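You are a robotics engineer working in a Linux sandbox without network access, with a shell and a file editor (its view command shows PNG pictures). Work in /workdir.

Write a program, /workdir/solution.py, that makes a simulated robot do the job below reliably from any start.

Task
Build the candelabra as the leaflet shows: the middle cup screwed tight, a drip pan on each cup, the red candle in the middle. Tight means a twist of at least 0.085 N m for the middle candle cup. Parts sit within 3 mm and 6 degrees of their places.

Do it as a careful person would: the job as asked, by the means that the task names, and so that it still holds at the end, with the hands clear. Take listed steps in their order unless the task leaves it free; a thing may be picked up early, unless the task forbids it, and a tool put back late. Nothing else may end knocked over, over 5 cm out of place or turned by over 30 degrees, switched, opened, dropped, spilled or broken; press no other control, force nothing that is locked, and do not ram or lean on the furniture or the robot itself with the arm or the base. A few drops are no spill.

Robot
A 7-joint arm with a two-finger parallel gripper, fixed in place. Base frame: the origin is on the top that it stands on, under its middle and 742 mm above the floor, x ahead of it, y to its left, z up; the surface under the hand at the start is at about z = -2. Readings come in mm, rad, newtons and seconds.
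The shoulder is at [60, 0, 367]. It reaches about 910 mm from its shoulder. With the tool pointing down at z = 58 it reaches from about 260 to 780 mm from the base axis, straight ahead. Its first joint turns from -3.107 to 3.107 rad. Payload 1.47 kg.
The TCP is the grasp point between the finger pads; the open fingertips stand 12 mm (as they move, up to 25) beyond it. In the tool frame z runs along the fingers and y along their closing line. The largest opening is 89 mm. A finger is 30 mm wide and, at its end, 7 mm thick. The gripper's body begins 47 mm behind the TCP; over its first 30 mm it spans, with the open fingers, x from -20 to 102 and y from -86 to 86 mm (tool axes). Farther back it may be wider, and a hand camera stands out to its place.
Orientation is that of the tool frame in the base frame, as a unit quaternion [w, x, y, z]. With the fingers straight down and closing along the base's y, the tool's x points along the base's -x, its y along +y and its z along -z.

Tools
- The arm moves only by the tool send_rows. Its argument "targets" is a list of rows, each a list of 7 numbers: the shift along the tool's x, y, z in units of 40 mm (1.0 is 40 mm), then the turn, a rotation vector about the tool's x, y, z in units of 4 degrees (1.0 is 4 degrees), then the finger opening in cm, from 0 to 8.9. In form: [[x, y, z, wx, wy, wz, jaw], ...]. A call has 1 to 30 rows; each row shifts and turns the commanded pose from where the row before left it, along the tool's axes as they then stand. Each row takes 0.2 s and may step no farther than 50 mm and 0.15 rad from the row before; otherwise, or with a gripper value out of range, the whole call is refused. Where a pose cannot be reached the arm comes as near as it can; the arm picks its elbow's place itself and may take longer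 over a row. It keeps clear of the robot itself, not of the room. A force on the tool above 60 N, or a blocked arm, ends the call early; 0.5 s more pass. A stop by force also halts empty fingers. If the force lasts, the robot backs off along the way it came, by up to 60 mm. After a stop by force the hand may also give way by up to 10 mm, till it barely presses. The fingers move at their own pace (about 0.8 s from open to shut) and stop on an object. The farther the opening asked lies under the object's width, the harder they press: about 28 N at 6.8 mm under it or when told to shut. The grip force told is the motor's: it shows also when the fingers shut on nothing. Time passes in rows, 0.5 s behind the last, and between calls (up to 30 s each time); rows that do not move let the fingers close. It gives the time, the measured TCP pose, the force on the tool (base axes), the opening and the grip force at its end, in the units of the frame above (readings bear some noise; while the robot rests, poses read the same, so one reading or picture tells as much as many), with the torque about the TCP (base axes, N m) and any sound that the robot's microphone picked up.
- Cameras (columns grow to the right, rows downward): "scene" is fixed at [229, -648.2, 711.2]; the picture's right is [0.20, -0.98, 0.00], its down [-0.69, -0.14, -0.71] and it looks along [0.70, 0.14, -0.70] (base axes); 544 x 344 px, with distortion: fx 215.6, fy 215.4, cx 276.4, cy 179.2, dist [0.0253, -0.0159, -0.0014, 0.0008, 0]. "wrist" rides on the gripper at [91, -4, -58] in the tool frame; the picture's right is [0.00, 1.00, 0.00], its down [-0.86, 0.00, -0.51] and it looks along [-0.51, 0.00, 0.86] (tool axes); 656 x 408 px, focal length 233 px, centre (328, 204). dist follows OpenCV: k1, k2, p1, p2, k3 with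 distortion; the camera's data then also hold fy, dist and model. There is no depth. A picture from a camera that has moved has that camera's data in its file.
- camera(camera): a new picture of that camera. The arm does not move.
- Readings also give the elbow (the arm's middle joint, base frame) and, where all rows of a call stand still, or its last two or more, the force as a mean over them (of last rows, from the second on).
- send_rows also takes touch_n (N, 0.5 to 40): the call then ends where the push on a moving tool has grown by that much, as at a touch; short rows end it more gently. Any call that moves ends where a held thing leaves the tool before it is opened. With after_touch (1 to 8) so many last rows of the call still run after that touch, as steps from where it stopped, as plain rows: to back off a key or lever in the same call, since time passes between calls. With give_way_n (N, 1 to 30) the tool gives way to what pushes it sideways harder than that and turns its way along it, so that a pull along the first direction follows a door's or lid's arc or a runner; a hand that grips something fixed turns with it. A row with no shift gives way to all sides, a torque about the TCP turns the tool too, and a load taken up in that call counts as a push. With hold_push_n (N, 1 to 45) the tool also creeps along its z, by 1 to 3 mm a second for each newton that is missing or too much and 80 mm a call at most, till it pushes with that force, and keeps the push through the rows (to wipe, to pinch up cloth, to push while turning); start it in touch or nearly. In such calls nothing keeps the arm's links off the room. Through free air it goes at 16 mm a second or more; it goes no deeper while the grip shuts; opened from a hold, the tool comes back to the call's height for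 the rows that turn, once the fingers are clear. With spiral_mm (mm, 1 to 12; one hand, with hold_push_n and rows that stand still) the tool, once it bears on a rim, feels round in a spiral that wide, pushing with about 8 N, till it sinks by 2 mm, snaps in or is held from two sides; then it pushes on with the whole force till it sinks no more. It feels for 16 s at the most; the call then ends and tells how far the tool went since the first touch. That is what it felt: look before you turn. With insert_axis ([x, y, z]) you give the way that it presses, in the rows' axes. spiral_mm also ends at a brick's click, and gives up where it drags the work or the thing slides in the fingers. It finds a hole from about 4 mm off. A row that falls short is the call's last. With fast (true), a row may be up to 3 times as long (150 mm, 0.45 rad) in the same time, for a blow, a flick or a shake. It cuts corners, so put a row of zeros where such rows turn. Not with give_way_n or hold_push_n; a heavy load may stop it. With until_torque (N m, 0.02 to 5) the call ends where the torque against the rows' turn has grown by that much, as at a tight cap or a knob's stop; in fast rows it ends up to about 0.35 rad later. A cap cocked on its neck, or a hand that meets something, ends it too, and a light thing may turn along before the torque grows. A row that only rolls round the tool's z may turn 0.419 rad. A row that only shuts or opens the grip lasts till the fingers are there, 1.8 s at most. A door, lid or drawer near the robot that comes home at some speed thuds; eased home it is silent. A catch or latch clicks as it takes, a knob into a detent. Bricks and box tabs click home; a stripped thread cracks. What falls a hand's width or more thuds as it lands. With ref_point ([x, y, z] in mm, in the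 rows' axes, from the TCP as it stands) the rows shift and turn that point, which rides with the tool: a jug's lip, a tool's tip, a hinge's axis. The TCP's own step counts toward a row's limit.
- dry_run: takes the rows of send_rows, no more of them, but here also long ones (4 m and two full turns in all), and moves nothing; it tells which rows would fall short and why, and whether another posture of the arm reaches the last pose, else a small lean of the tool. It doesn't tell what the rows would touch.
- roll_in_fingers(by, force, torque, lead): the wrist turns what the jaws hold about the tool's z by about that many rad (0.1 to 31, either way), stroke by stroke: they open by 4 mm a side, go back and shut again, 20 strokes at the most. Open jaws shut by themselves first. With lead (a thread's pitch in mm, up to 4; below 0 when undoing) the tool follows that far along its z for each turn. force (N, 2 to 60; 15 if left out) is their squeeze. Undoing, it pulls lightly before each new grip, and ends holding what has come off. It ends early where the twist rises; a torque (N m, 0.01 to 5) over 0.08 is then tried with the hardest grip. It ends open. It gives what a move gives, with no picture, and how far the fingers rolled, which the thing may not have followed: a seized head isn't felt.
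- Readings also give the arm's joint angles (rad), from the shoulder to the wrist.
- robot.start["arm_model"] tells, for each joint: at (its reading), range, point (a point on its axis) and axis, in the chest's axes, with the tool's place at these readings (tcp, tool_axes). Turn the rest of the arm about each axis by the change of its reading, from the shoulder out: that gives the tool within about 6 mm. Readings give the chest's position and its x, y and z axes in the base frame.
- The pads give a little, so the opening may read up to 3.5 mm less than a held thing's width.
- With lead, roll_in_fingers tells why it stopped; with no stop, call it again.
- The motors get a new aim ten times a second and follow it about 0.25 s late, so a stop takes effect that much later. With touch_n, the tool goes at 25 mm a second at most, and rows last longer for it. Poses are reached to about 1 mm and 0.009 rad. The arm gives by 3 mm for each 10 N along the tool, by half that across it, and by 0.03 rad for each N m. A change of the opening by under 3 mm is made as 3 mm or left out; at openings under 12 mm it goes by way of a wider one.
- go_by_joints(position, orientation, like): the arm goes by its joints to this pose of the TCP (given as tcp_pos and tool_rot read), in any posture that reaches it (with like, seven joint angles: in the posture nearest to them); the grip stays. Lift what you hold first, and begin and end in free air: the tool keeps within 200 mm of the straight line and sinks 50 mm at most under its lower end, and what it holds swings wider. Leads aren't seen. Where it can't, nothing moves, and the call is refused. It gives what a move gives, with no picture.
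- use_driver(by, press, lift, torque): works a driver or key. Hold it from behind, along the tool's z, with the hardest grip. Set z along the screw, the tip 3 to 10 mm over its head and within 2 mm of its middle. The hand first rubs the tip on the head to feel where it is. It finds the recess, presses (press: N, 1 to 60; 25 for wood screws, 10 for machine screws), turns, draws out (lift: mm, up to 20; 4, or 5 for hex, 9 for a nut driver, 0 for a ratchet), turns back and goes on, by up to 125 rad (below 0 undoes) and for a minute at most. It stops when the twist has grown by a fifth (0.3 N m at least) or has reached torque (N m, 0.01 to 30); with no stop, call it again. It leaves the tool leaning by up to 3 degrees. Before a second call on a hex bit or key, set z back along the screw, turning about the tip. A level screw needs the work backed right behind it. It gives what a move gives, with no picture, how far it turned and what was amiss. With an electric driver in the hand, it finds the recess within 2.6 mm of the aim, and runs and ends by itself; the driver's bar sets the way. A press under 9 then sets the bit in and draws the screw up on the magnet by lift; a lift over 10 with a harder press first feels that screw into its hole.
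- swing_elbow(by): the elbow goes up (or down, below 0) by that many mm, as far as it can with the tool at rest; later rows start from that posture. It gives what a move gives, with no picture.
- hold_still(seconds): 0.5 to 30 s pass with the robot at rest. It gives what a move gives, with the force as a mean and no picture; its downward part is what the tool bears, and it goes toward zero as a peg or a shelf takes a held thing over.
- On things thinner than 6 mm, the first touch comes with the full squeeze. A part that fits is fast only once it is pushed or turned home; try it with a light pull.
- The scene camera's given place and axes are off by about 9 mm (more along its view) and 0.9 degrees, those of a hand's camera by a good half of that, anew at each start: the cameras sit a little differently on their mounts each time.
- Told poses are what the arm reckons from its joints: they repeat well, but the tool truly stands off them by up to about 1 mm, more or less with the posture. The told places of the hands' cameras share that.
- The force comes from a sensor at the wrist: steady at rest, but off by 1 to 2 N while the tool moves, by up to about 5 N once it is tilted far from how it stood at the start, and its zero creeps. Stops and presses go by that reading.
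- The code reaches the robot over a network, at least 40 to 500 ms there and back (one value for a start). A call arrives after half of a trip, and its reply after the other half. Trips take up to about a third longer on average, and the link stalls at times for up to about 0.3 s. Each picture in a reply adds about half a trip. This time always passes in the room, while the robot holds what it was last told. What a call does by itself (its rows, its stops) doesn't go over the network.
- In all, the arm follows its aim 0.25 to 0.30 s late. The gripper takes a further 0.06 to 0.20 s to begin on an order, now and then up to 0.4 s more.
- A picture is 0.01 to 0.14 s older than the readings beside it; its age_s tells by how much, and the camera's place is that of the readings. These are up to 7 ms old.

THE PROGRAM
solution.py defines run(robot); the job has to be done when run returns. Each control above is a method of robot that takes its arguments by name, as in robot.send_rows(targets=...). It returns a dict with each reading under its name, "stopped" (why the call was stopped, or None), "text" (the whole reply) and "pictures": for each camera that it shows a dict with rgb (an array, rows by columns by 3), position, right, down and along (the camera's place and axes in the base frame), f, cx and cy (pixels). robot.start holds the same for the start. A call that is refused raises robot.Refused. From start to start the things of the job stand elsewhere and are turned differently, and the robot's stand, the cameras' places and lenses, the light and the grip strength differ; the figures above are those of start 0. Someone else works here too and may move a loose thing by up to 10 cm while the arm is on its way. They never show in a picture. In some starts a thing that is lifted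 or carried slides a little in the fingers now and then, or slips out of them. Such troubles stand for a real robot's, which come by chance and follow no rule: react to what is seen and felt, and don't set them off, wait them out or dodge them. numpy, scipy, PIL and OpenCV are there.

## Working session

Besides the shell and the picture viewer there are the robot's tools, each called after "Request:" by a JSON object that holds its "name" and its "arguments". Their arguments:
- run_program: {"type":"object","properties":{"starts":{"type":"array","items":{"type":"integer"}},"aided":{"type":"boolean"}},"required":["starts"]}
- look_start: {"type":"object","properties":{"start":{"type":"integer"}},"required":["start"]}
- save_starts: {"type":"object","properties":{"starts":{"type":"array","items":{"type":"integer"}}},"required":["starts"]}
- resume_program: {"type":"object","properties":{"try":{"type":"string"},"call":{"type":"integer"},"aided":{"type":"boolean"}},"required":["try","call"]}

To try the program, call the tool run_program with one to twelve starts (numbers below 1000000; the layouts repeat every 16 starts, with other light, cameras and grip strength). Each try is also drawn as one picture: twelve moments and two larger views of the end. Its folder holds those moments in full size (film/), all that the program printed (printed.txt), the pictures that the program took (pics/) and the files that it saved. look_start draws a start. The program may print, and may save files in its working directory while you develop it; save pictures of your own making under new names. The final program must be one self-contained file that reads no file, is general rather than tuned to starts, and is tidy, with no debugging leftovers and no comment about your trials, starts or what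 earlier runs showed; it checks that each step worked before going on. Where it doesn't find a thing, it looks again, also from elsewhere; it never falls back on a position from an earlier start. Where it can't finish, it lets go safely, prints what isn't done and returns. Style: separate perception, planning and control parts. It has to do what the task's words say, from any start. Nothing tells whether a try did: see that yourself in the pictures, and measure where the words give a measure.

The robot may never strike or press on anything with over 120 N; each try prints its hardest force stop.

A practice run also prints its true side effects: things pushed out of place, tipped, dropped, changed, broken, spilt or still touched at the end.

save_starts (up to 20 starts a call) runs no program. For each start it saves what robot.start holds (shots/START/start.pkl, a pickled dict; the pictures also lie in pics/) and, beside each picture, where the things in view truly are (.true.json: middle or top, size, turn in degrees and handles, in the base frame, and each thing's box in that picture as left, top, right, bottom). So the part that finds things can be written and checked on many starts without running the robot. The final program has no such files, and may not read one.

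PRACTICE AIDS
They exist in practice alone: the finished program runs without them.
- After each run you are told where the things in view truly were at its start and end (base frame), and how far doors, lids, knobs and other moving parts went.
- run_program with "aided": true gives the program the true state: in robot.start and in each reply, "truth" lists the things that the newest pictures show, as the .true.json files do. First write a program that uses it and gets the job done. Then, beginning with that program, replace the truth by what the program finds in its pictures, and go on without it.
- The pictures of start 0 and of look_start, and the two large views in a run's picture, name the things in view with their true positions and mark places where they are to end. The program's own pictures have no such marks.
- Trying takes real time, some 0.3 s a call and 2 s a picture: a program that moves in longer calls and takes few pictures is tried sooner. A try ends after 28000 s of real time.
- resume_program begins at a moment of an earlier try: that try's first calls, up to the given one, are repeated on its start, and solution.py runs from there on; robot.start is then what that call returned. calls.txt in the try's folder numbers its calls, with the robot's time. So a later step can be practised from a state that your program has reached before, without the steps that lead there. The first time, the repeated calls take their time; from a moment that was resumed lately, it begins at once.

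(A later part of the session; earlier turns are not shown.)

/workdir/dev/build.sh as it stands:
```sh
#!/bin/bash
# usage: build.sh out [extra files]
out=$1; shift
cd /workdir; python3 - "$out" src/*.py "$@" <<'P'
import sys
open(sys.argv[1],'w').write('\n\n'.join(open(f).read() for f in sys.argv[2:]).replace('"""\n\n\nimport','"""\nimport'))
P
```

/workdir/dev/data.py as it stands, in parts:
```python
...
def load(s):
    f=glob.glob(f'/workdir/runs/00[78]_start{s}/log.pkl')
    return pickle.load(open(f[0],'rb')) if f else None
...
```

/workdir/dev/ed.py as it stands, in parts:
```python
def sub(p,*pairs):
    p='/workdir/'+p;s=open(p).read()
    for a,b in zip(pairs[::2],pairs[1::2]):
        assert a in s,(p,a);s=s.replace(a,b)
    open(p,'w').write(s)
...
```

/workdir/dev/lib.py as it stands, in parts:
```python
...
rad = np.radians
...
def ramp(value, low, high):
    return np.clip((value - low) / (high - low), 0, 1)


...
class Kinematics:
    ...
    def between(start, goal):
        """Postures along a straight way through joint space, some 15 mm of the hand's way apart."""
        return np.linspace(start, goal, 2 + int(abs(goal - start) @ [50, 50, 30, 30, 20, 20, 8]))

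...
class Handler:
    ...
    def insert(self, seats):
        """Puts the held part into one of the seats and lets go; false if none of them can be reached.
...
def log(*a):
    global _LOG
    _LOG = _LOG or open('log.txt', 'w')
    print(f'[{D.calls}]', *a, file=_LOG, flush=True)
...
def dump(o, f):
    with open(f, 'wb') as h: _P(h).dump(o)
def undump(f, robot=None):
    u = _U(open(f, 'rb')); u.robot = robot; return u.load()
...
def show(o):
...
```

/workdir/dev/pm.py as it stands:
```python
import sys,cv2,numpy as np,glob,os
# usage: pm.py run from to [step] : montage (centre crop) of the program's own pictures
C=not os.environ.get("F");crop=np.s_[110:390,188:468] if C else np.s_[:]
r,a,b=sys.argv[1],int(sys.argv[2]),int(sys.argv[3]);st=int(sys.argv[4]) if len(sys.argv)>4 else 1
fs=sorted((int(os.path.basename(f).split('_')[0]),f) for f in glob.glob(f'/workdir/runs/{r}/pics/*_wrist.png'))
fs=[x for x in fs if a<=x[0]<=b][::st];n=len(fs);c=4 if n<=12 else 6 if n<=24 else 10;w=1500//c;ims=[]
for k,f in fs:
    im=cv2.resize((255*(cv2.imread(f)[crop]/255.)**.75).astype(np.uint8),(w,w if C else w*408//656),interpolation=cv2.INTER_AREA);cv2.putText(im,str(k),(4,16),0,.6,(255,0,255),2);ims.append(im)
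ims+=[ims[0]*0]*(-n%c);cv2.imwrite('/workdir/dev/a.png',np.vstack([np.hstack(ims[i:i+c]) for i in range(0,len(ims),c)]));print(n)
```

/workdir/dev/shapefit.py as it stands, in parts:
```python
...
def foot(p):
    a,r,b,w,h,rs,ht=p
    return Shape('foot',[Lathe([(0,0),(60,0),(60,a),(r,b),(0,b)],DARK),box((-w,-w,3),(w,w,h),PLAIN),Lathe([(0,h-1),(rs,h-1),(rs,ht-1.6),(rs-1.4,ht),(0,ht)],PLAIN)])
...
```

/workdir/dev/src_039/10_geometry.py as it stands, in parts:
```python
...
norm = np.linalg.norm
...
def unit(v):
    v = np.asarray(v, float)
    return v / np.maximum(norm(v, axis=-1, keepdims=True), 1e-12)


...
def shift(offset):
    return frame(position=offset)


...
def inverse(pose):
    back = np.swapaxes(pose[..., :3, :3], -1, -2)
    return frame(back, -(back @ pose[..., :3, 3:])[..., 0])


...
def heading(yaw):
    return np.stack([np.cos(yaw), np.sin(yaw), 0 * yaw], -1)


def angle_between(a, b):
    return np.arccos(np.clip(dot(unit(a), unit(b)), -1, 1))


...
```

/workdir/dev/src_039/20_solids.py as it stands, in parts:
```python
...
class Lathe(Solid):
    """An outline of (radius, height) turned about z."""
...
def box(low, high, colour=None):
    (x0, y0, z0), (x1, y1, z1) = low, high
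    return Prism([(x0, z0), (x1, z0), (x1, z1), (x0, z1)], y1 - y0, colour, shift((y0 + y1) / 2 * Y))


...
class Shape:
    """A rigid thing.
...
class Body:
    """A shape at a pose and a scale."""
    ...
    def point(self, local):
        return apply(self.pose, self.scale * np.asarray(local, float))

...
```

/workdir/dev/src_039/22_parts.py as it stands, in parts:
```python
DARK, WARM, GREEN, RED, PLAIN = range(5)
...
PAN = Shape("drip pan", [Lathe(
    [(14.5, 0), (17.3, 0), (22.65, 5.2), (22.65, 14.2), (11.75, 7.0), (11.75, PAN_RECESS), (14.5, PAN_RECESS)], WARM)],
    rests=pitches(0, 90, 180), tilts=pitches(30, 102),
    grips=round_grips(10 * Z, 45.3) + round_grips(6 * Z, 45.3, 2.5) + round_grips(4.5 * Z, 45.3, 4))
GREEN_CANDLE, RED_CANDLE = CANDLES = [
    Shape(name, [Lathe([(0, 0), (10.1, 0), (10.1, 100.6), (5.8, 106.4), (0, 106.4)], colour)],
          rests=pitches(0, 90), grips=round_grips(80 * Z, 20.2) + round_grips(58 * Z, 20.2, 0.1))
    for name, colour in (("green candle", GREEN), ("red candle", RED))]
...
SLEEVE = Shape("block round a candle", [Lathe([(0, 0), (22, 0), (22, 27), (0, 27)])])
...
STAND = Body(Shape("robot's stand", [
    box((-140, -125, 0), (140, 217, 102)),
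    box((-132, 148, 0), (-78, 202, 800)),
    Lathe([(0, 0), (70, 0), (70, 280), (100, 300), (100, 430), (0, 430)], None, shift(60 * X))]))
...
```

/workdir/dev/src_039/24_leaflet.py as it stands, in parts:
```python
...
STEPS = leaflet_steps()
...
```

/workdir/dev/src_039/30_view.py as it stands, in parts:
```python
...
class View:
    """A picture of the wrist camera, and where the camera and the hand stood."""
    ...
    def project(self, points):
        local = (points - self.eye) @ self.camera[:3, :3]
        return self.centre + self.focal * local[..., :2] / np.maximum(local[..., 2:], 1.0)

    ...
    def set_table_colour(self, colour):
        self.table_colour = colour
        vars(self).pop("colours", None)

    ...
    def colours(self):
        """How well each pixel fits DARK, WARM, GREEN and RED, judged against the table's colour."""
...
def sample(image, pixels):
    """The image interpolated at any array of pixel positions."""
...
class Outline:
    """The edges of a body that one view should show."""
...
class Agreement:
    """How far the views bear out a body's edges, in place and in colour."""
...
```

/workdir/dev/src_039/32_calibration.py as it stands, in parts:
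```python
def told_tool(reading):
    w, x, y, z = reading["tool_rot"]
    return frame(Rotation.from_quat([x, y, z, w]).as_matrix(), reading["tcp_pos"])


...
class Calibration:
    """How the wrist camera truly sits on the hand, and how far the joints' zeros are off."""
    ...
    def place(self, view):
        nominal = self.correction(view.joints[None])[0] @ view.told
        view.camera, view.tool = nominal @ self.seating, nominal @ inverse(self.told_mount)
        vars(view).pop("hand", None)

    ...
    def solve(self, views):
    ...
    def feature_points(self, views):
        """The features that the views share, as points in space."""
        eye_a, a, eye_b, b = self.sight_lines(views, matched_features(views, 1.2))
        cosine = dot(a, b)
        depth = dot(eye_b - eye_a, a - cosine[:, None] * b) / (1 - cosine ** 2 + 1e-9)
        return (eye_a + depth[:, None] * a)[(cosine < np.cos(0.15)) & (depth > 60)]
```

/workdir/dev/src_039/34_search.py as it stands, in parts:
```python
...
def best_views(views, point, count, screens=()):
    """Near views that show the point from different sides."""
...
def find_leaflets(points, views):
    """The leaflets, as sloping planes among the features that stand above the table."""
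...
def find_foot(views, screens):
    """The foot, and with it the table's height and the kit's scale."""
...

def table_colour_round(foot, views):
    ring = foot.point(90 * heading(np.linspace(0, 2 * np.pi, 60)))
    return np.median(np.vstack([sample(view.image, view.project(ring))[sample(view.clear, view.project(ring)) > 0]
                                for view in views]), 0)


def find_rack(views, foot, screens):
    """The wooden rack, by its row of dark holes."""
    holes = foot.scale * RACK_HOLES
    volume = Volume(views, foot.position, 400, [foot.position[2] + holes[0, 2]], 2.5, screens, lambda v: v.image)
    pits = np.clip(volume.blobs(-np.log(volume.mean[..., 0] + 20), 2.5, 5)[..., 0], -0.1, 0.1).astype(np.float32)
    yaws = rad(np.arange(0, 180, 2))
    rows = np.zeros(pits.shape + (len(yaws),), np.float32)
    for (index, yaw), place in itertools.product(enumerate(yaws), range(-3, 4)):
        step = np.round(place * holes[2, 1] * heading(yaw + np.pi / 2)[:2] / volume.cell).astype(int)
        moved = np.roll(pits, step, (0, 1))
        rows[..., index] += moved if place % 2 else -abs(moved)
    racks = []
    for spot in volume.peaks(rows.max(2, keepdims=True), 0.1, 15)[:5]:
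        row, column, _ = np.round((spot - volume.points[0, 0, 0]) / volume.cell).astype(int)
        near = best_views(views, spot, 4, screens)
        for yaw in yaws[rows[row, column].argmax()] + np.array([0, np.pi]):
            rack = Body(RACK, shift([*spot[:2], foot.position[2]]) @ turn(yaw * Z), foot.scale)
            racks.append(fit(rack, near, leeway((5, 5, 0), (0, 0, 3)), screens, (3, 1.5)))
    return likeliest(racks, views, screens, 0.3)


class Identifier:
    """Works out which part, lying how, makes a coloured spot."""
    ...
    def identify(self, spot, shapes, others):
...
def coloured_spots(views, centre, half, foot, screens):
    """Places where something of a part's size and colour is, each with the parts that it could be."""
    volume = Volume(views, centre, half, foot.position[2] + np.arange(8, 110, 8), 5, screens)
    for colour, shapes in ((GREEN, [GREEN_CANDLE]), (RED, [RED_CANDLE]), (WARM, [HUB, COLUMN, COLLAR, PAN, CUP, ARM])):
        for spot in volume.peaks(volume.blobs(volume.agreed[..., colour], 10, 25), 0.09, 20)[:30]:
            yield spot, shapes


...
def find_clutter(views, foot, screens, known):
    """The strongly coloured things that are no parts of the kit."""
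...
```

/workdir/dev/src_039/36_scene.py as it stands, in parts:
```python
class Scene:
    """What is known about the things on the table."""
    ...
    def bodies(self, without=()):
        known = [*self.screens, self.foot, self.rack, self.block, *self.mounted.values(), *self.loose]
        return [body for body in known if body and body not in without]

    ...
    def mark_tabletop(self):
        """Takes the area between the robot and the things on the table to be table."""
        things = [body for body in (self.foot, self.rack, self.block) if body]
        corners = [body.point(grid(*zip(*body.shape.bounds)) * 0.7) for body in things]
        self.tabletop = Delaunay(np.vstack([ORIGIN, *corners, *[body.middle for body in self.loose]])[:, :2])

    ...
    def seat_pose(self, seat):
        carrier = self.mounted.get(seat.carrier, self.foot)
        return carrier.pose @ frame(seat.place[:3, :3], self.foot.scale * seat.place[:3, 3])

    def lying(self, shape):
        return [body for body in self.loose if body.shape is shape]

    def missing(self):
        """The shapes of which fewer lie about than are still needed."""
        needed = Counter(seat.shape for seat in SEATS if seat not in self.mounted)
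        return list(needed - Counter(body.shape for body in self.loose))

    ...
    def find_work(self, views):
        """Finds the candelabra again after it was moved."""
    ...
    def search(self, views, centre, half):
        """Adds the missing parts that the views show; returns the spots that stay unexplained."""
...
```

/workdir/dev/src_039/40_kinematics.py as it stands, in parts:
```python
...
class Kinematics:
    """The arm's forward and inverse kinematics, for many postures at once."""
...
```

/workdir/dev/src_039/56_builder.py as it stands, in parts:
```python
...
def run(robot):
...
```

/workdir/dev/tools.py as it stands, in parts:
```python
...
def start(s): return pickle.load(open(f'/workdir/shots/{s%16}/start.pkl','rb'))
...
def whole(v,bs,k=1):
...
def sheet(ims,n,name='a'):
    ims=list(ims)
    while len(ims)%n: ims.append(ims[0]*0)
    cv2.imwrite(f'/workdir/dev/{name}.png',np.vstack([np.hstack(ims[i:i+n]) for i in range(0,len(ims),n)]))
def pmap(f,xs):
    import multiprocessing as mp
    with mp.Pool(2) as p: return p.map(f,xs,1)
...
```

```bash
cd /workdir; cat src/30_view.py; cd dev; cat > rp.py <<'E'
from tools import *
import json,glob
lib.log=lambda *a:0
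class Replay:
    """Rebuilds views and a scene from a run's own pictures."""
    def __init__(s,run):
        s.run=run;st=start(int(run.split('start')[1]));s.K=Kinematics(st);s.cal=Calibration(s.K)
        s.nums=sorted(int(os.path.basename(f).split('_')[0]) for f in glob.glob(f'/workdir/runs/{run}/pics/*_wrist.png'))
        s.cal.told_mounts=[inverse(told_tool(s.first()))@s.raw(0).told]
    def first(s): return pickle.load(open(f"/workdir/shots/{s.run.split('start')[1]}/start.pkl",'rb'))
    def raw(s,n,opening=88.8):
        f=f'/workdir/runs/{s.run}/pics/{n:03d}_wrist';j=json.load(open(f+'.json'));j['rgb']=cv2.imread(f+'.png')[:,:,::-1].copy();return View(j,None,opening)
    def view(s,n,opening=62):
        v=s.raw(n,opening);v.number=n;v.joints=s.K.solve((v.told@inverse(s.cal.told_mount))[None])[0][0];s.cal.place(v)
        if hasattr(s,'colour'): v.set_table_colour(s.colour)
        return v
    def survey(s,fresh=False):
        c=f'/workdir/dev/rp_{s.run}.pkl'
        if os.path.exists(c) and not fresh: s.cal.errors,s.colour,S=undump(c);return S
        V=[s.view(n,88.8) for n in s.nums[1:19]];s.cal.solve(V);V=V[:12];S=Scene()
        S.screens=[STAND,*find_leaflets(s.cal.feature_points(V),V)];S.foot=find_foot(V,S.screens);s.colour=table_colour_round(S.foot,V)
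        for v in V: v.set_table_colour(s.colour)
        S.rack=find_rack(V,S.foot,S.screens);S.search(V,S.foot.position,500);S.clutter=find_clutter(V,S.foot,S.screens,S.bodies(S.screens));S.mark_tabletop()
        dump((s.cal.errors,s.colour,S),c);return S
    def built(s,nums,steps=6):
        S=s.survey()
        for seat in [x for st in STEPS[:steps] for x in st]:
            S.mounted[seat]=Body(seat.shape,S.seat_pose(seat),S.foot.scale);S.loose=[b for b in S.loose if b.shape is not seat.shape]
        if nums: print('found',S.find_work([s.view(n) for n in nums]),S.foot.position)
        return S
E
cat > t45.py <<'E'
from rp import *
R=Replay('040_start84');S=R.survey();print(R.colour,S.foot.scale,S.table,[x.name for x in S.missing()],show([b for b in S.loose if b.shape in CANDLES]))
V=[R.view(n,88.8) for n in R.nums[1:13]]
I=Identifier(V,S.foot,S.screens)
for spot,shapes in coloured_spots(V,S.foot.position,500,S.foot,S.screens):
    if shapes[0] is GREEN_CANDLE: print(spot,show(I.identify(spot,shapes,S.bodies(S.screens))))
c=Body(GREEN_CANDLE,shift([369,28,55-53.2*S.foot.scale]),S.foot.scale)
B=best_views(V,c.middle,4,S.screens)
a=Agreement(c,B,[Body(SLEEVE,shift([369,28,S.table]))]);print(a.share,a.seen)
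for v in B:
    p=v.project(c.point(np.outer([40,60,80,95],Z)));print(sample(v.image,p).round().tolist(),sample(v.colours,p)[:,GREEN])
sheet([whole(v,[]) for v in B[:2]]+[cv2.cvtColor((255*v.colours[...,GREEN]).astype(np.uint8),8) for v in B[:2]],2)
E
timeout 500 python3 t45.py
```

```text
# =====================================================================================
# Perception
# =====================================================================================

class View:
    """A picture of the wrist camera, and where the camera and the hand stood."""

    def __init__(self, picture, joints, opening):
        self.rgb, self.focal = picture["rgb"], picture["f"]
        self.centre = np.array([picture["cx"], picture["cy"]]) - 0.5
        self.told = axes_frame(picture["down"], picture["along"], picture["position"])
        self.joints, self.opening = joints, opening
        self.camera = self.tool = None
        self.table_colour = np.array([190.0, 175.0, 150.0])

    @property
    def eye(self):
        return self.camera[:3, 3]

    @cached_property
    def hand(self):
        return [fingers_at(self.tool, self.opening)]

    def project(self, points):
        local = (points - self.eye) @ self.camera[:3, :3]
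        return self.centre + self.focal * local[..., :2] / np.maximum(local[..., 2:], 1.0)

    def directions(self, pixels):
        """The rays through the pixels, in the camera's axes."""
        return unit(np.insert((pixels - self.centre) / self.focal, 2, 1.0, axis=-1))

    def frames(self, pixels, border=3):
        return (abs(pixels - self.centre) < self.centre - border).all(-1)

    def millimetres_per_pixel(self, point):
        return max(dot(point - self.eye, self.camera[:3, 2]), 40) / self.focal

    def hidden(self, points, bodies, depth=0.3):
        rays, lengths = unit(self.eye - points), norm(self.eye - points, axis=1)
        result = np.zeros(len(points), bool)
        for body in bodies:
            result |= body.crossed(points, rays, 0.5 + 3 * max(-depth, 0), lengths, depth)
        return result

    def uncovered(self, bodies):
        """An image that is 1 where neither the hand nor these bodies show."""
        mask = np.ones(self.rgb.shape[:2], np.uint8)
        for body in [*self.hand, *bodies]:
            for solid in body.shape.solids:
                points = body.point(apply(solid.pose, solid.surface(20)))
                points = points[dot(points - self.eye, self.camera[:3, 2]) > 15]
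                if len(points):
                    cv2.fillConvexPoly(mask, cv2.convexHull(self.project(points).astype(np.int32)), 0)
        mask[[0, -1]] = mask[:, [0, -1]] = 0
        return cv2.erode(mask, np.ones((7, 7), np.uint8))

    @cached_property
    def clear(self):
        return self.uncovered([])

    @cached_property
    def image(self):
        return cv2.GaussianBlur(self.rgb.astype(np.float32), (0, 0), 0.7)

    @cached_property
    def features(self):
        """The rays to distinctive spots, and how each spot looks."""
        sift = cv2.SIFT_create(1200, contrastThreshold=0.02, enable_precise_upscale=True)
        spots, looks = sift.detectAndCompute(cv2.cvtColor(self.rgb, cv2.COLOR_RGB2GRAY), self.clear)
        if not spots:
            return (), ()
        return self.directions(np.array([spot.pt for spot in spots])), unit(np.sqrt(looks)).astype(np.float32)

    def set_table_colour(self, colour):
        self.table_colour = colour
        vars(self).pop("colours", None)

    @cached_property
    def colours(self):
        """How well each pixel fits DARK, WARM, GREEN and RED, judged against the table's colour."""
        level = np.log((self.image + 8) / (self.table_colour + 8).astype(np.float32))
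        warmth, redness = level[..., 0] - level[..., 2], level[..., 0] - level[..., 1]
        light = np.maximum(self.image[..., 0], self.image[..., 1])
        shade = light / np.percentile(light[::4, ::4], 80)
        red = ramp(redness, 0.3, 0.55) * ramp(redness - 0.5 * warmth, 0.0, 0.15)
        green = ramp(-redness, 0.04, 0.13) * ramp(0.5 * warmth - redness, 0.05, 0.15)
        warm = ramp(warmth + 0.5 * redness, 0.14, 0.65)
        dark = ramp(shade, 0.68, 0.48) * ramp(warmth, 0.35, 0.15) * (1 - green)
        return cv2.merge([channel.astype(np.float32) for channel in (dark, warm, green, red)])

    def colour_at(self, pixels, colour):
        values = sample(self.colours, pixels)
        index = np.broadcast_to(np.minimum(colour, RED), values.shape[:-1])
        return np.take_along_axis(values, index[..., None], -1)[..., 0]


def sample(image, pixels):
    """The image interpolated at any array of pixel positions."""
    flat = pixels.reshape(-1, 2).astype(np.float32)
    count = len(flat)
    flat = np.concatenate([flat, np.zeros((256 - count % 256, 2), np.float32)]).reshape(-1, 256, 2)
    values = cv2.remap(image, flat.clip(-9, 9999), None, cv2.INTER_LINEAR, borderMode=cv2.BORDER_REPLICATE)
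    return values.reshape(-1, *image.shape[2:])[:count].reshape(pixels.shape[:-1] + image.shape[2:])


class Outline:
    """The edges of a body that one view should show."""

    def __init__(self, view, body, others, spacing=2.0):
        size = view.millimetres_per_pixel(body.middle)
        columns = body.edges(view.eye, max(spacing * size, body.radius / 40))
        keep = view.frames(view.project(columns[0]))
        keep[keep] = ~view.hidden(columns[0][keep], [body])
        keep[keep] = ~view.hidden(columns[0][keep], [*others, *view.hand], -size)
        self.view = view
        self.points, tangents, outward, self.contour, self.colour = (c[keep] for c in columns)
        self.pixels = view.project(self.points)
        across = unit(view.project(self.points + 0.1 * tangents) - self.pixels)[:, ::-1] * [1, -1]
        outside = dot(across, view.project(self.points + 0.1 * outward) - self.pixels) > 0
        self.normals = np.where(outside[:, None], across, -across)

    def values(self):
        """How much each point counts: more on the contour, and less where several fall on one spot of the picture."""
        _, spot, crowd = np.unique(self.pixels // 3 @ [1, 1000], return_inverse=True, return_counts=True)
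        return np.where(self.contour, 1.4, 0.56) / crowd[spot]

    def match(self, reach):
        """Looks across each edge for its like in the picture: offsets (pixels) and their weights."""
        steps = np.arange(-reach - 2, reach + 2.01, 0.5)
        pixels = self.pixels[:, None] + steps[:, None] * self.normals[:, None]
        profile = sample(self.view.image, pixels)
        contrast = norm(profile[:, 4:-2] - profile[:, 2:-4], axis=-1)
        left, middle, right = contrast[:, :-2], contrast[:, 1:-1], contrast[:, 2:]
        strength = middle / np.sqrt(profile[:, 4:-4].mean(-1) + 20)
        fits = self.view.colour_at(pixels, self.colour[:, None])
        inner, outer = fits[:, :-8], fits[:, 8:]
        coloured = (self.contour & (self.colour != PLAIN))[:, None]
        likely = np.where(coloured, 0.15 + 0.15 * inner + 0.7 * np.maximum(inner - outer, 0), 0.5)
        peaks = (middle >= left) & (middle > right)
        score = peaks * strength * likely * np.exp(-0.5 * (steps[4:-4] / reach) ** 2)
        best = np.arange(len(score)), score.argmax(1)
        curve = np.minimum(left[best] - 2 * middle[best] + right[best], -1e-6)
        offsets = steps[4:-4][best[1]] + np.clip(0.25 * (left[best] - right[best]) / curve, -0.3, 0.3)
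        return offsets, peaks[best] * ramp(strength[best], 0.4, 1.6) * likely[best]

    def slopes(self, pivot):
        """How the edges move across themselves with a shift, a turn about the pivot and a growth."""
        camera = self.view.camera[:3, :3]
        local = (self.points - self.view.eye) @ camera
        depthwise = -dot(self.normals, local[:, :2]) / local[:, 2]
        pull = (np.c_[self.normals, depthwise] * self.view.focal / local[:, 2:]) @ camera.T
        levers = self.points - pivot
        return np.c_[pull, np.cross(levers, pull), dot(levers, pull)]


def leeway(position, rotation, scale=0.0, axes=np.eye(3)):
    """How far a fit may go: deviations in mm, in degrees (along and about the axes) and in scale."""
    spreads = np.r_[np.broadcast_to(position, 3), rad(np.broadcast_to(rotation, 3)), scale] + 1e-5
    basis = np.eye(7)
    basis[:3, :3] = basis[3:6, 3:6] = axes
    return basis @ np.diag(spreads ** -2.0) @ basis.T


EDGE_NOISE = 1.2


def fit(body, views, prior, others=(), reaches=(6, 3, 1.5), pivot=None):
    """Moves a body until its edges lie on the edges in the views."""
    pivot = body.middle if pivot is None else pivot
    total = np.zeros(7)
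    for reach in reaches if views else ():
        outlines = [Outline(view, body, others) for view in views]
        slopes = np.vstack([o.slopes(pivot) for o in outlines])
        offsets, weights = joined([o.match(reach) for o in outlines])
        if reach > 3:
            weights = weights * np.concatenate([o.contour for o in outlines])
        step = np.zeros(7)
        for tolerance in np.geomspace(reach, max(reach / 4, 0.45), 8):
            trust = weights / (1 + ((offsets - slopes @ step) / tolerance) ** 2) ** 2 / EDGE_NOISE ** 2
            weighted = slopes.T * trust
            step = np.linalg.solve(weighted @ slopes + prior, weighted @ offsets - prior @ total)
        total += step
        pose = shift(step[6] * (body.position - pivot)) @ body.pose
        body = Body(body.shape, shift(step[:3]) @ turned_about(pose, step[3:6], pivot), body.scale * (1 + step[6]))
        pivot = pivot + step[:3]
    return body


class Agreement:
    """How far the views bear out a body's edges, in place and in colour."""

    def __init__(self, body, views, others=(), tolerance=1.0, off_colour=0.2):
        self.borne = self.seen = 0.0
        for view in views:
            outline = Outline(view, body, others)
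            offsets, weights = outline.match(2 * tolerance)
            inside = view.colour_at(outline.pixels - 2 * outline.normals, outline.colour)
            inside = np.where(outline.colour == PLAIN, 1, np.interp(inside, (0, 0.3), (off_colour, 1)))
            value = outline.values()
            self.borne += (value * inside * ramp(weights, 0, 0.2) * np.exp(-0.5 * (offsets / tolerance) ** 2)).sum()
            self.seen += value.sum()
        self.share = self.borne / (self.seen + 5)
        self.evidence = self.borne - 0.6 * self.seen
[254.44 252.9  212.35] 1.0140699762740155 -3.4184992498106466 ['green candle'] [<red candle [339.7   61.85  55.92] s=1.014 tilt=0.1 yaw=-151.7 >]
[425.98 -42.74 100.58] None
[400.98  -7.74 100.58] None
[370.98  27.26  92.58] None
[310.98  97.26 100.58] None
0.44282688003222626 156.198
[[88.0, 90.0, 55.0], [91.0, 97.0, 59.0], [95.0, 106.0, 62.0], [117.0, 131.0, 83.0]] [0.   0.27 0.7  0.74]
[[122.0, 133.0, 84.0], [131.0, 145.0, 91.0], [135.0, 151.0, 95.0], [145.0, 163.0, 109.0]] [0.54 0.67 0.78 0.87]
[[81.0, 85.0, 48.0], [82.0, 91.0, 53.0], [95.0, 103.0, 62.0], [116.0, 130.0, 81.0]] [0.04 0.6  0.45 0.83]
[[155.0, 103.0, 75.0], [171.0, 113.0, 84.0], [119.0, 128.0, 83.0], [131.0, 148.0, 96.0]] [0.   0.   0.35 0.92]
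```

View /workdir/dev/a.png

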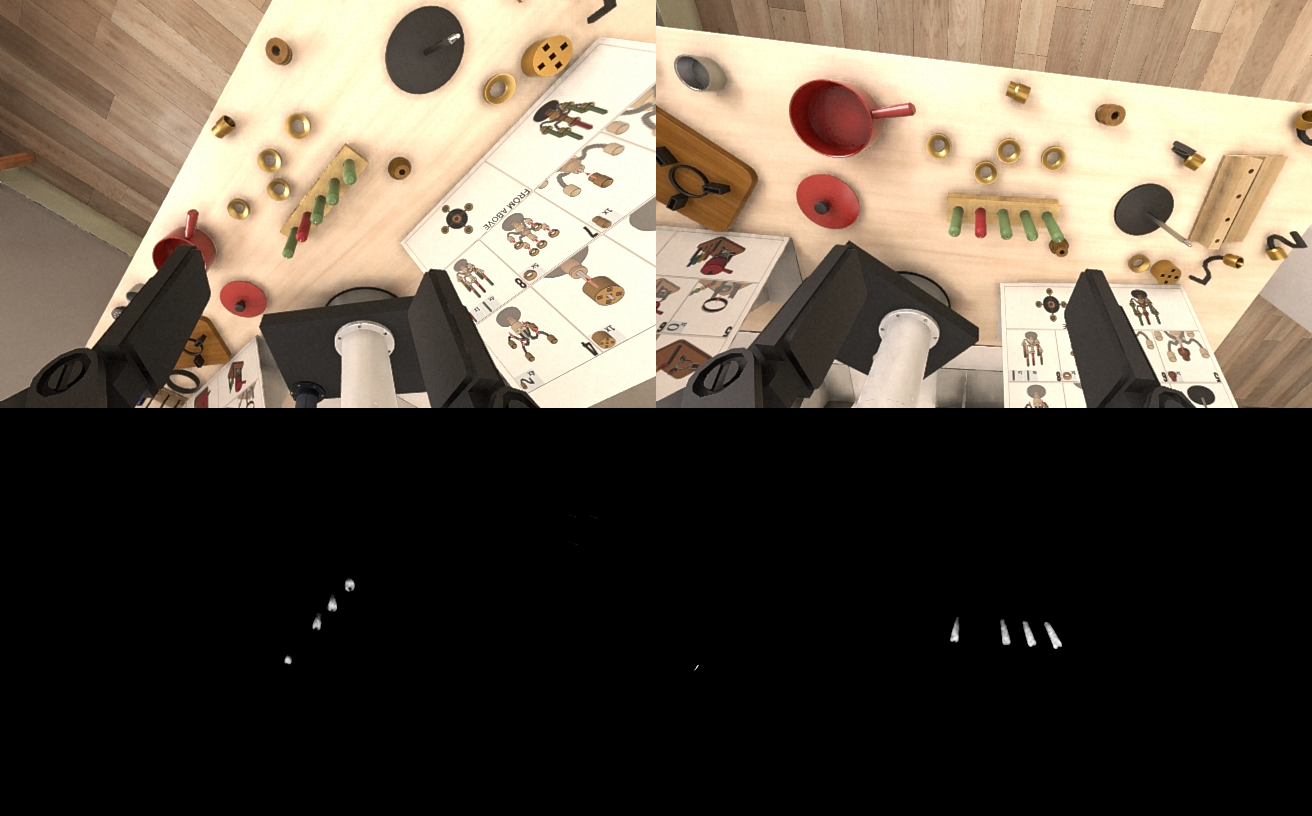

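Request:
{"name": "save_starts", "arguments": {"starts": [55,56,57,58,59,60,61,62,63,64,65,66,69,70,72,76,82,83,85,86]}}

```text
shots/55: start.pkl, pics/000_scene.true.json, pics/000_wrist.true.json
shots/56: start.pkl, pics/000_scene.true.json, pics/000_wrist.true.json
shots/57: start.pkl, pics/000_scene.true.json, pics/000_wrist.true.json
shots/58: start.pkl, pics/000_scene.true.json, pics/000_wrist.true.json
shots/59: start.pkl, pics/000_scene.true.json, pics/000_wrist.true.json
shots/60: start.pkl, pics/000_scene.true.json, pics/000_wrist.true.json
shots/61: start.pkl, pics/000_scene.true.json, pics/000_wrist.true.json
shots/62: start.pkl, pics/000_scene.true.json, pics/000_wrist.true.json
shots/63: start.pkl, pics/000_scene.true.json, pics/000_wrist.true.json
shots/64: start.pkl, pics/000_scene.true.json, pics/000_wrist.true.json
shots/65: start.pkl, pics/000_scene.true.json, pics/000_wrist.true.json
shots/66: start.pkl, pics/000_scene.true.json, pics/000_wrist.true.json
shots/69: start.pkl, pics/000_scene.true.json, pics/000_wrist.true.json
shots/70: start.pkl, pics/000_scene.true.json, pics/000_wrist.true.json
shots/72: start.pkl, pics/000_scene.true.json, pics/000_wrist.true.json
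shots/76: start.pkl, pics/000_scene.true.json, pics/000_wrist.true.json
shots/82: start.pkl, pics/000_scene.true.json, pics/000_wrist.true.json
shots/83: start.pkl, pics/000_scene.true.json, pics/000_wrist.true.json
shots/85: start.pkl, pics/000_scene.true.json, pics/000_wrist.true.json
shots/86: start.pkl, pics/000_scene.true.json, pics/000_wrist.true.json
```

```bash
cd /workdir/dev; cat > t46.py <<'E'
from rp import *
RUNS=sorted(os.path.basename(d) for d in glob.glob('/workdir/runs/039_*')+glob.glob('/workdir/runs/040_*'))
def job(run):
    R=Replay(run);S=R.survey();return run,len(S.loose),[x.name for x in S.missing()]
if __name__=='__main__':
    print([x for x in pmap(job,RUNS) if x[1]!=18 or x[2]])
E
timeout 575 python3 t46.py
```

```text
[('039_start57', 17, ['collar']), ('039_start62', 17, ['drip pan']), ('040_start67', 17, ['drip pan']), ('040_start72', 16, ['drip pan']), ('040_start84', 14, ['green candle'])]
```

```bash
cd /workdir/dev; cat > t47.py <<'E'
from t46 import *
def rw(c,ref):
    l=np.log((c+8)/(ref+8));return l[...,0]-l[...,1],l[...,0]-l[...,2]
def job(run):
    R=Replay(run);S=R.survey();V=[R.view(n,88.8) for n in R.nums[1:13]]
    if run.endswith('84'): S.loose+=[Body(GREEN_CANDLE,shift([x,y,1]),S.foot.scale) for x,y in ((369,28),(399,-7),(311,96),(428,-41))]
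    ref=table_colour_round(S.foot,V)
    px=np.vstack([sample(v.image,v.project(c.point(np.outer([45,60,75,90],Z)))) for c in S.lying(GREEN_CANDLE) for v in best_views(V,c.middle,4,S.screens)])
    r,w=rw(px,ref)
    px2=np.vstack([sample(v.image,v.project(c.point(np.outer([75,90,100],Z)))) for c in S.lying(RED_CANDLE) for v in best_views(V,c.middle,4,S.screens)])
    r2,w2=rw(px2,ref)
    px3=np.vstack([sample(v.image,v.project(c.point(18*heading(np.arange(8.))+11*Z))) for c in S.lying(PAN) for v in best_views(V,c.middle,3,S.screens)])
    r3,w3=rw(px3,ref)
    rings=[S.foot.point(q*heading(np.linspace(0,6.28,60))) for q in (66,90)]
    cl=[np.vstack([sample(v.image,v.project(g))[sample(v.clear,v.project(g))>0] for v in V]).max(1)>248 for g in rings]
    f=lambda x:'%.2f/%.2f'%tuple(np.percentile(x,[25,50]))
    return ' '.join(map(str,[run[-2:],ref.round(),'clip %.2f %.2f'%(cl[0].mean(),cl[1].mean()),'G',f(-r),f(.5*w-r),'R',f(r2),f(r2-.5*w2),'W',f(w3+.5*r3)]))
for x in pmap(job,RUNS): print(x)
E
timeout 575 python3 t47.py
```

```text
55 [202. 168. 152.] clip 0.00 0.00 G 0.20/0.21 0.20/0.22 R 0.48/0.64 0.20/0.24 W 0.38/0.50
56 [198. 186. 163.] clip 0.00 0.00 G 0.21/0.24 0.25/0.26 R 0.95/0.99 0.60/0.62 W 0.47/0.52
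57 [190. 159. 149.] clip 0.00 0.00 G 0.27/0.29 0.30/0.32 R 0.87/0.95 0.39/0.40 W 0.65/0.74
58 [255. 246. 209.] clip 0.43 0.90 G 0.13/0.16 0.24/0.26 R 0.90/0.99 0.58/0.61 W 0.78/0.89
59 [213. 198. 167.] clip 0.00 0.00 G 0.22/0.24 0.28/0.29 R 0.93/0.96 0.43/0.46 W 0.58/0.64
60 [193. 159. 132.] clip 0.00 0.00 G 0.23/0.25 0.21/0.22 R 0.67/0.69 0.27/0.29 W 0.56/0.61
61 [209. 194. 173.] clip 0.00 0.00 G 0.18/0.20 0.24/0.25 R 0.83/0.90 0.52/0.53 W 0.56/0.63
62 [158. 133. 120.] clip 0.00 0.00 G 0.28/0.30 0.27/0.27 R 0.70/0.73 0.26/0.28 W 0.49/0.56
63 [165. 159. 135.] clip 0.00 0.00 G 0.16/0.17 0.17/0.18 R 0.71/0.74 0.47/0.48 W 0.68/0.76
64 [153. 162. 139.] clip 0.00 0.00 G 0.14/0.16 0.21/0.22 R 0.89/0.92 0.50/0.52 W 0.68/0.77
65 [157. 154. 122.] clip 0.00 0.00 G 0.15/0.17 0.17/0.18 R 0.91/0.95 0.67/0.69 W 0.74/0.84
66 [195. 179. 153.] clip 0.00 0.00 G 0.20/0.22 0.22/0.23 R 0.83/0.86 0.49/0.50 W 0.45/0.51
67 [194. 169. 140.] clip 0.00 0.00 G 0.22/0.24 0.22/0.23 R 0.81/0.88 0.47/0.48 W 0.61/0.66
68 [153. 146. 120.] clip 0.00 0.00 G 0.13/0.15 0.13/0.14 R 0.66/0.70 0.41/0.42 W 0.49/0.54
69 [212. 190. 176.] clip 0.00 0.00 G 0.17/0.19 0.24/0.25 R 0.69/0.80 0.43/0.46 W 0.70/0.76
70 [212. 204. 173.] clip 0.00 0.00 G 0.12/0.14 0.14/0.15 R 0.74/0.76 0.47/0.48 W 0.56/0.64
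72 [183. 169. 154.] clip 0.00 0.00 G 0.21/0.23 0.21/0.22 R 0.61/0.63 0.24/0.25 W 0.59/0.64
76 [209. 202. 168.] clip 0.00 0.02 G 0.21/0.22 0.20/0.21 R 0.74/0.78 0.30/0.32 W 0.52/0.58
78 [115. 106.  95.] clip 0.00 0.00 G 0.22/0.23 0.23/0.24 R 0.75/0.80 0.45/0.47 W 0.49/0.56
82 [212. 176. 142.] clip 0.00 0.05 G 0.28/0.29 0.26/0.27 R 0.69/0.76 0.39/0.41 W 0.69/0.76
83 [173. 172. 153.] clip 0.00 0.00 G 0.16/0.18 0.22/0.23 R 0.87/0.96 0.58/0.62 W 0.55/0.62
84 [254. 253. 212.] clip 0.59 0.98 G 0.06/0.09 0.17/0.18 R 0.91/0.95 0.53/0.54 W 0.69/0.77
85 [207. 192. 154.] clip 0.01 0.02 G 0.20/0.22 0.22/0.24 R 0.85/0.96 0.58/0.61 W 0.85/1.00
86 [222. 217. 167.] clip 0.00 0.01 G 0.14/0.16 0.15/0.16 R 0.88/0.91 0.57/0.59 W 0.60/0.70
```

```bash
cd /workdir && python3 - <<'E'
import sys;sys.path.insert(0,'dev')
from ed import *
between('src/34_search.py','def table_colour_round','def find_rack','''def table_colour_round(foot, views):
    """The table's colour round the foot, taken where the pictures are not overexposed."""
    points = foot.point(np.vstack([radius * heading(rad(np.arange(0, 360, 6))) for radius in (70, 85, 100, 115)]))
    colours = np.vstack([sample(view.image, view.project(points))[sample(view.clear, view.project(points)) > 0]
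                         for view in views])
    usual = np.median(colours, 0)
    faithful = ((abs(colours - usual) < 0.2 * usual) & (colours < OVEREXPOSED)).all(1)
    return np.median(np.vstack([usual, colours[faithful]]), 0)


''')
sub('src/30_view.py','''class View:
''','''OVEREXPOSED = 250


class View:
''','''        green = ramp(-redness, 0.04, 0.13) * ramp(0.5 * warmth - redness, 0.05, 0.15)
''','''        green = ramp(-redness, 0.03, 0.1) * ramp(0.5 * warmth - redness, 0.04, 0.11) * (light < OVEREXPOSED)
''')
E
dev/build.sh dev/lib.py dev/debug.py; cd dev; timeout 200 python3 t47.py | grep -E "^(58|84|68|55|82)"; cat > t48.py <<'E'
from t46 import *
# how neutral dark things (foot, arms' bars) lie against the green test
def rw(c,ref):
    l=np.log((c+8)/(ref+8));return l[...,0]-l[...,1],l[...,0]-l[...,2]
def job(run):
    R=Replay(run);S=R.survey();V=[R.view(n,88.8) for n in R.nums[1:13]];ref=table_colour_round(S.foot,V)
    px=np.vstack([sample(v.image,v.project(S.foot.point(40*heading(np.arange(40.))+11*Z))) for v in best_views(V,S.foot.middle,4,S.screens)])
    r,w=rw(px,ref);g=ramp(-r,.03,.1)*ramp(.5*w-r,.04,.11);g0=ramp(-r,.04,.13)*ramp(.5*w-r,.05,.15)
    return '%s: %.2f %.2f g %.2f (%.2f)'%(run[-2:],np.median(-r),np.median(.5*w-r),g.mean(),g0.mean())
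print(' | '.join(pmap(job,RUNS)))
E
timeout 200 python3 t48.py
```

```text
55 [199. 166. 150.] clip 0.00 0.00 G 0.20/0.21 0.20/0.22 R 0.48/0.64 0.20/0.24 W 0.39/0.50
58 [242. 211. 180.] clip 0.43 0.90 G 0.23/0.25 0.29/0.31 R 0.81/0.89 0.53/0.56 W 0.64/0.75
68 [151. 144. 118.] clip 0.00 0.00 G 0.13/0.15 0.13/0.14 R 0.66/0.70 0.41/0.42 W 0.49/0.54
82 [208. 174. 140.] clip 0.00 0.05 G 0.28/0.29 0.26/0.27 R 0.69/0.76 0.39/0.41 W 0.69/0.76
84 [244. 213. 179.] clip 0.59 0.98 G 0.19/0.22 0.23/0.24 R 0.79/0.82 0.47/0.48 W 0.51/0.59
55: 0.03 -0.01 g 0.00 (0.00) | 56: 0.04 -0.05 g 0.00 (0.00) | 57: 0.05 -0.02 g 0.00 (0.00) | 58: 0.09 0.01 g 0.00 (0.00) | 59: 0.03 -0.03 g 0.00 (0.00) | 60: 0.06 -0.03 g 0.00 (0.00) | 61: 0.04 -0.02 g 0.00 (0.00) | 62: 0.07 -0.01 g 0.00 (0.00) | 63: 0.03 -0.04 g 0.00 (0.00) | 64: -0.01 -0.06 g 0.00 (0.00) | 65: 0.02 -0.08 g 0.00 (0.00) | 66: 0.03 -0.04 g 0.00 (0.00) | 67: 0.03 -0.07 g 0.00 (0.00) | 68: -0.01 -0.08 g 0.00 (0.00) | 69: 0.05 0.01 g 0.00 (0.00) | 70: -0.01 -0.09 g 0.00 (0.00) | 72: 0.07 -0.01 g 0.00 (0.00) | 76: 0.01 -0.07 g 0.00 (0.00) | 78: 0.05 -0.02 g 0.00 (0.00) | 82: 0.09 0.02 g 0.00 (0.00) | 83: 0.01 -0.04 g 0.00 (0.00) | 84: 0.04 -0.02 g 0.00 (0.00) | 85: 0.04 -0.05 g 0.00 (0.00) | 86: -0.01 -0.10 g 0.00 (0.00)
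```

```bash
cd /workdir; cd dev; cat > t49.py <<'E'
from rp import *
R=Replay('040_start78');S=R.survey();P=np.array([120,20,20.])
c=[]
for n in R.nums[1:]:
    j=json.load(open(f'/workdir/runs/{R.run}/pics/{n:03d}_wrist.json'));d=P-j['position']
    if angle_between(d,np.array(j['along']))<.75: c.append((unit(d)[2]-norm(d)/2500,n))
c.sort(reverse=True);ims=[]
for _,n in c[:18:3]:
    v=R.view(n);im=whole(v,[STAND],2);im=(255*(im/255.)**.6).astype(np.uint8);p=(2*v.project(P)).astype(int).clip([250,200],[1312-250,816-200]);im=im[p[1]-200:p[1]+200,p[0]-250:p[0]+250].copy();cv2.putText(im,str(n),(4,16),0,.6,(255,0,255),2);ims.append(im)
sheet(ims,3)
E
timeout 200 python3 t49.py
```

```text
(no output)
```

View /workdir/dev/a.png

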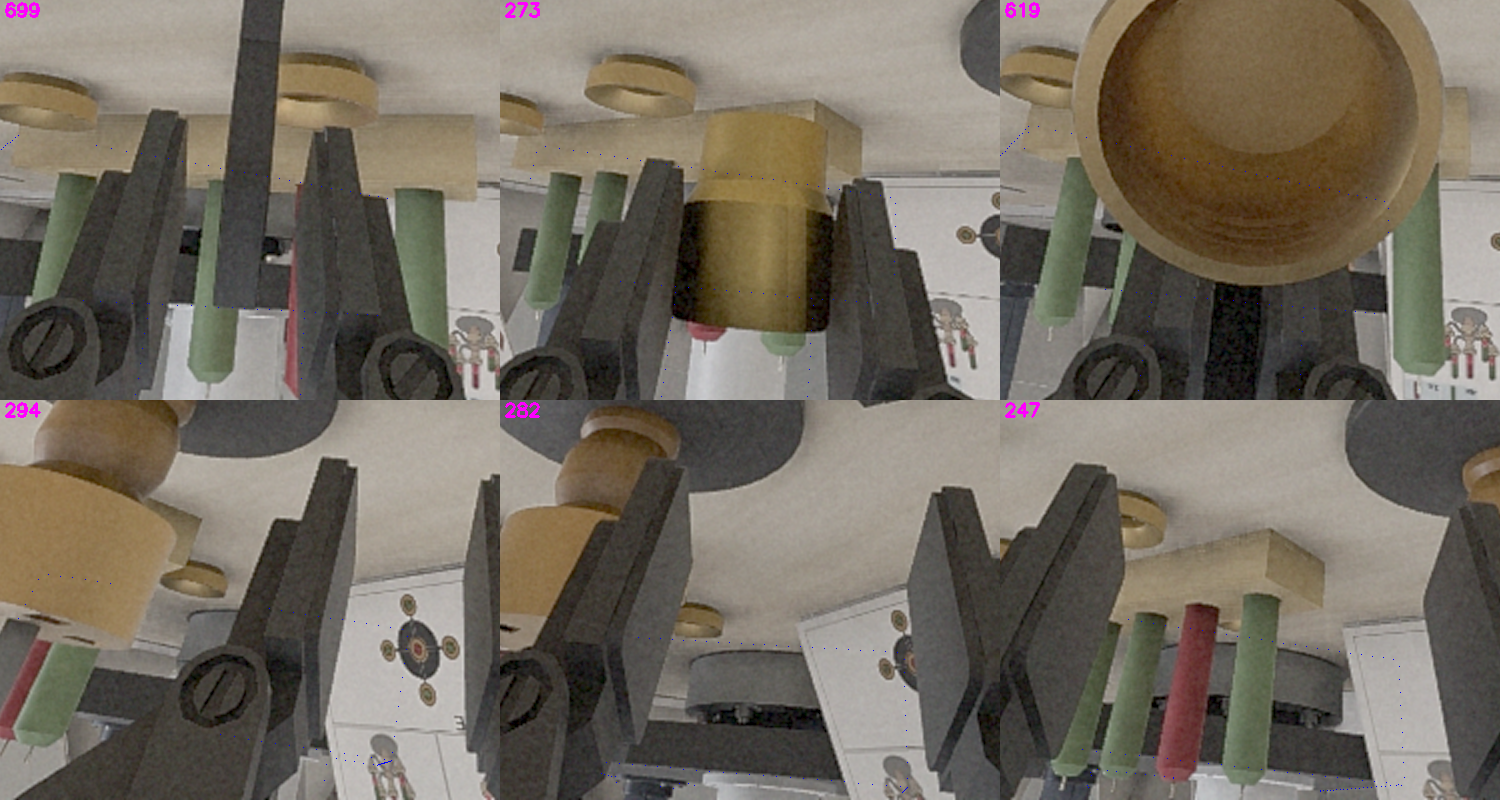

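```bash
cd /workdir/dev; cat > t49.py <<'E'
from rp import *
R=Replay('040_start78');S=R.survey();P=np.array([120,20,20.])
B=Body(Shape('s',[box((-140,-125,68),(140,217,102),PLAIN),Lathe([(0,0),(115,0),(115,48),(0,48)],PLAIN),Lathe([(0,102),(70,102),(70,280),(100,300),(100,430),(0,430)],PLAIN,shift(60*X))]))
ims=[]
for n in (282,1577,1572,R.nums[3],R.nums[4],R.nums[5]):
    v=R.view(n);im=cv2.resize(v.rgb[:,:,::-1],None,fx=2,fy=2,interpolation=2);im=(255*(im/255.)**.6).astype(np.uint8)
    for p in Outline(v,B,()).pixels: cv2.circle(im,tuple((2*p+1).astype(int)),1,(0,255,255),-1)
    p=(2*v.project(P+50*Z)).astype(int).clip([250,200],[1312-250,816-200]);im=im[p[1]-200:p[1]+200,p[0]-250:p[0]+250].copy();cv2.putText(im,str(n),(4,16),0,.6,(255,0,255),2);ims.append(im)
sheet(ims,3)
E
timeout 200 python3 t49.py
```

```text
(no output)
```

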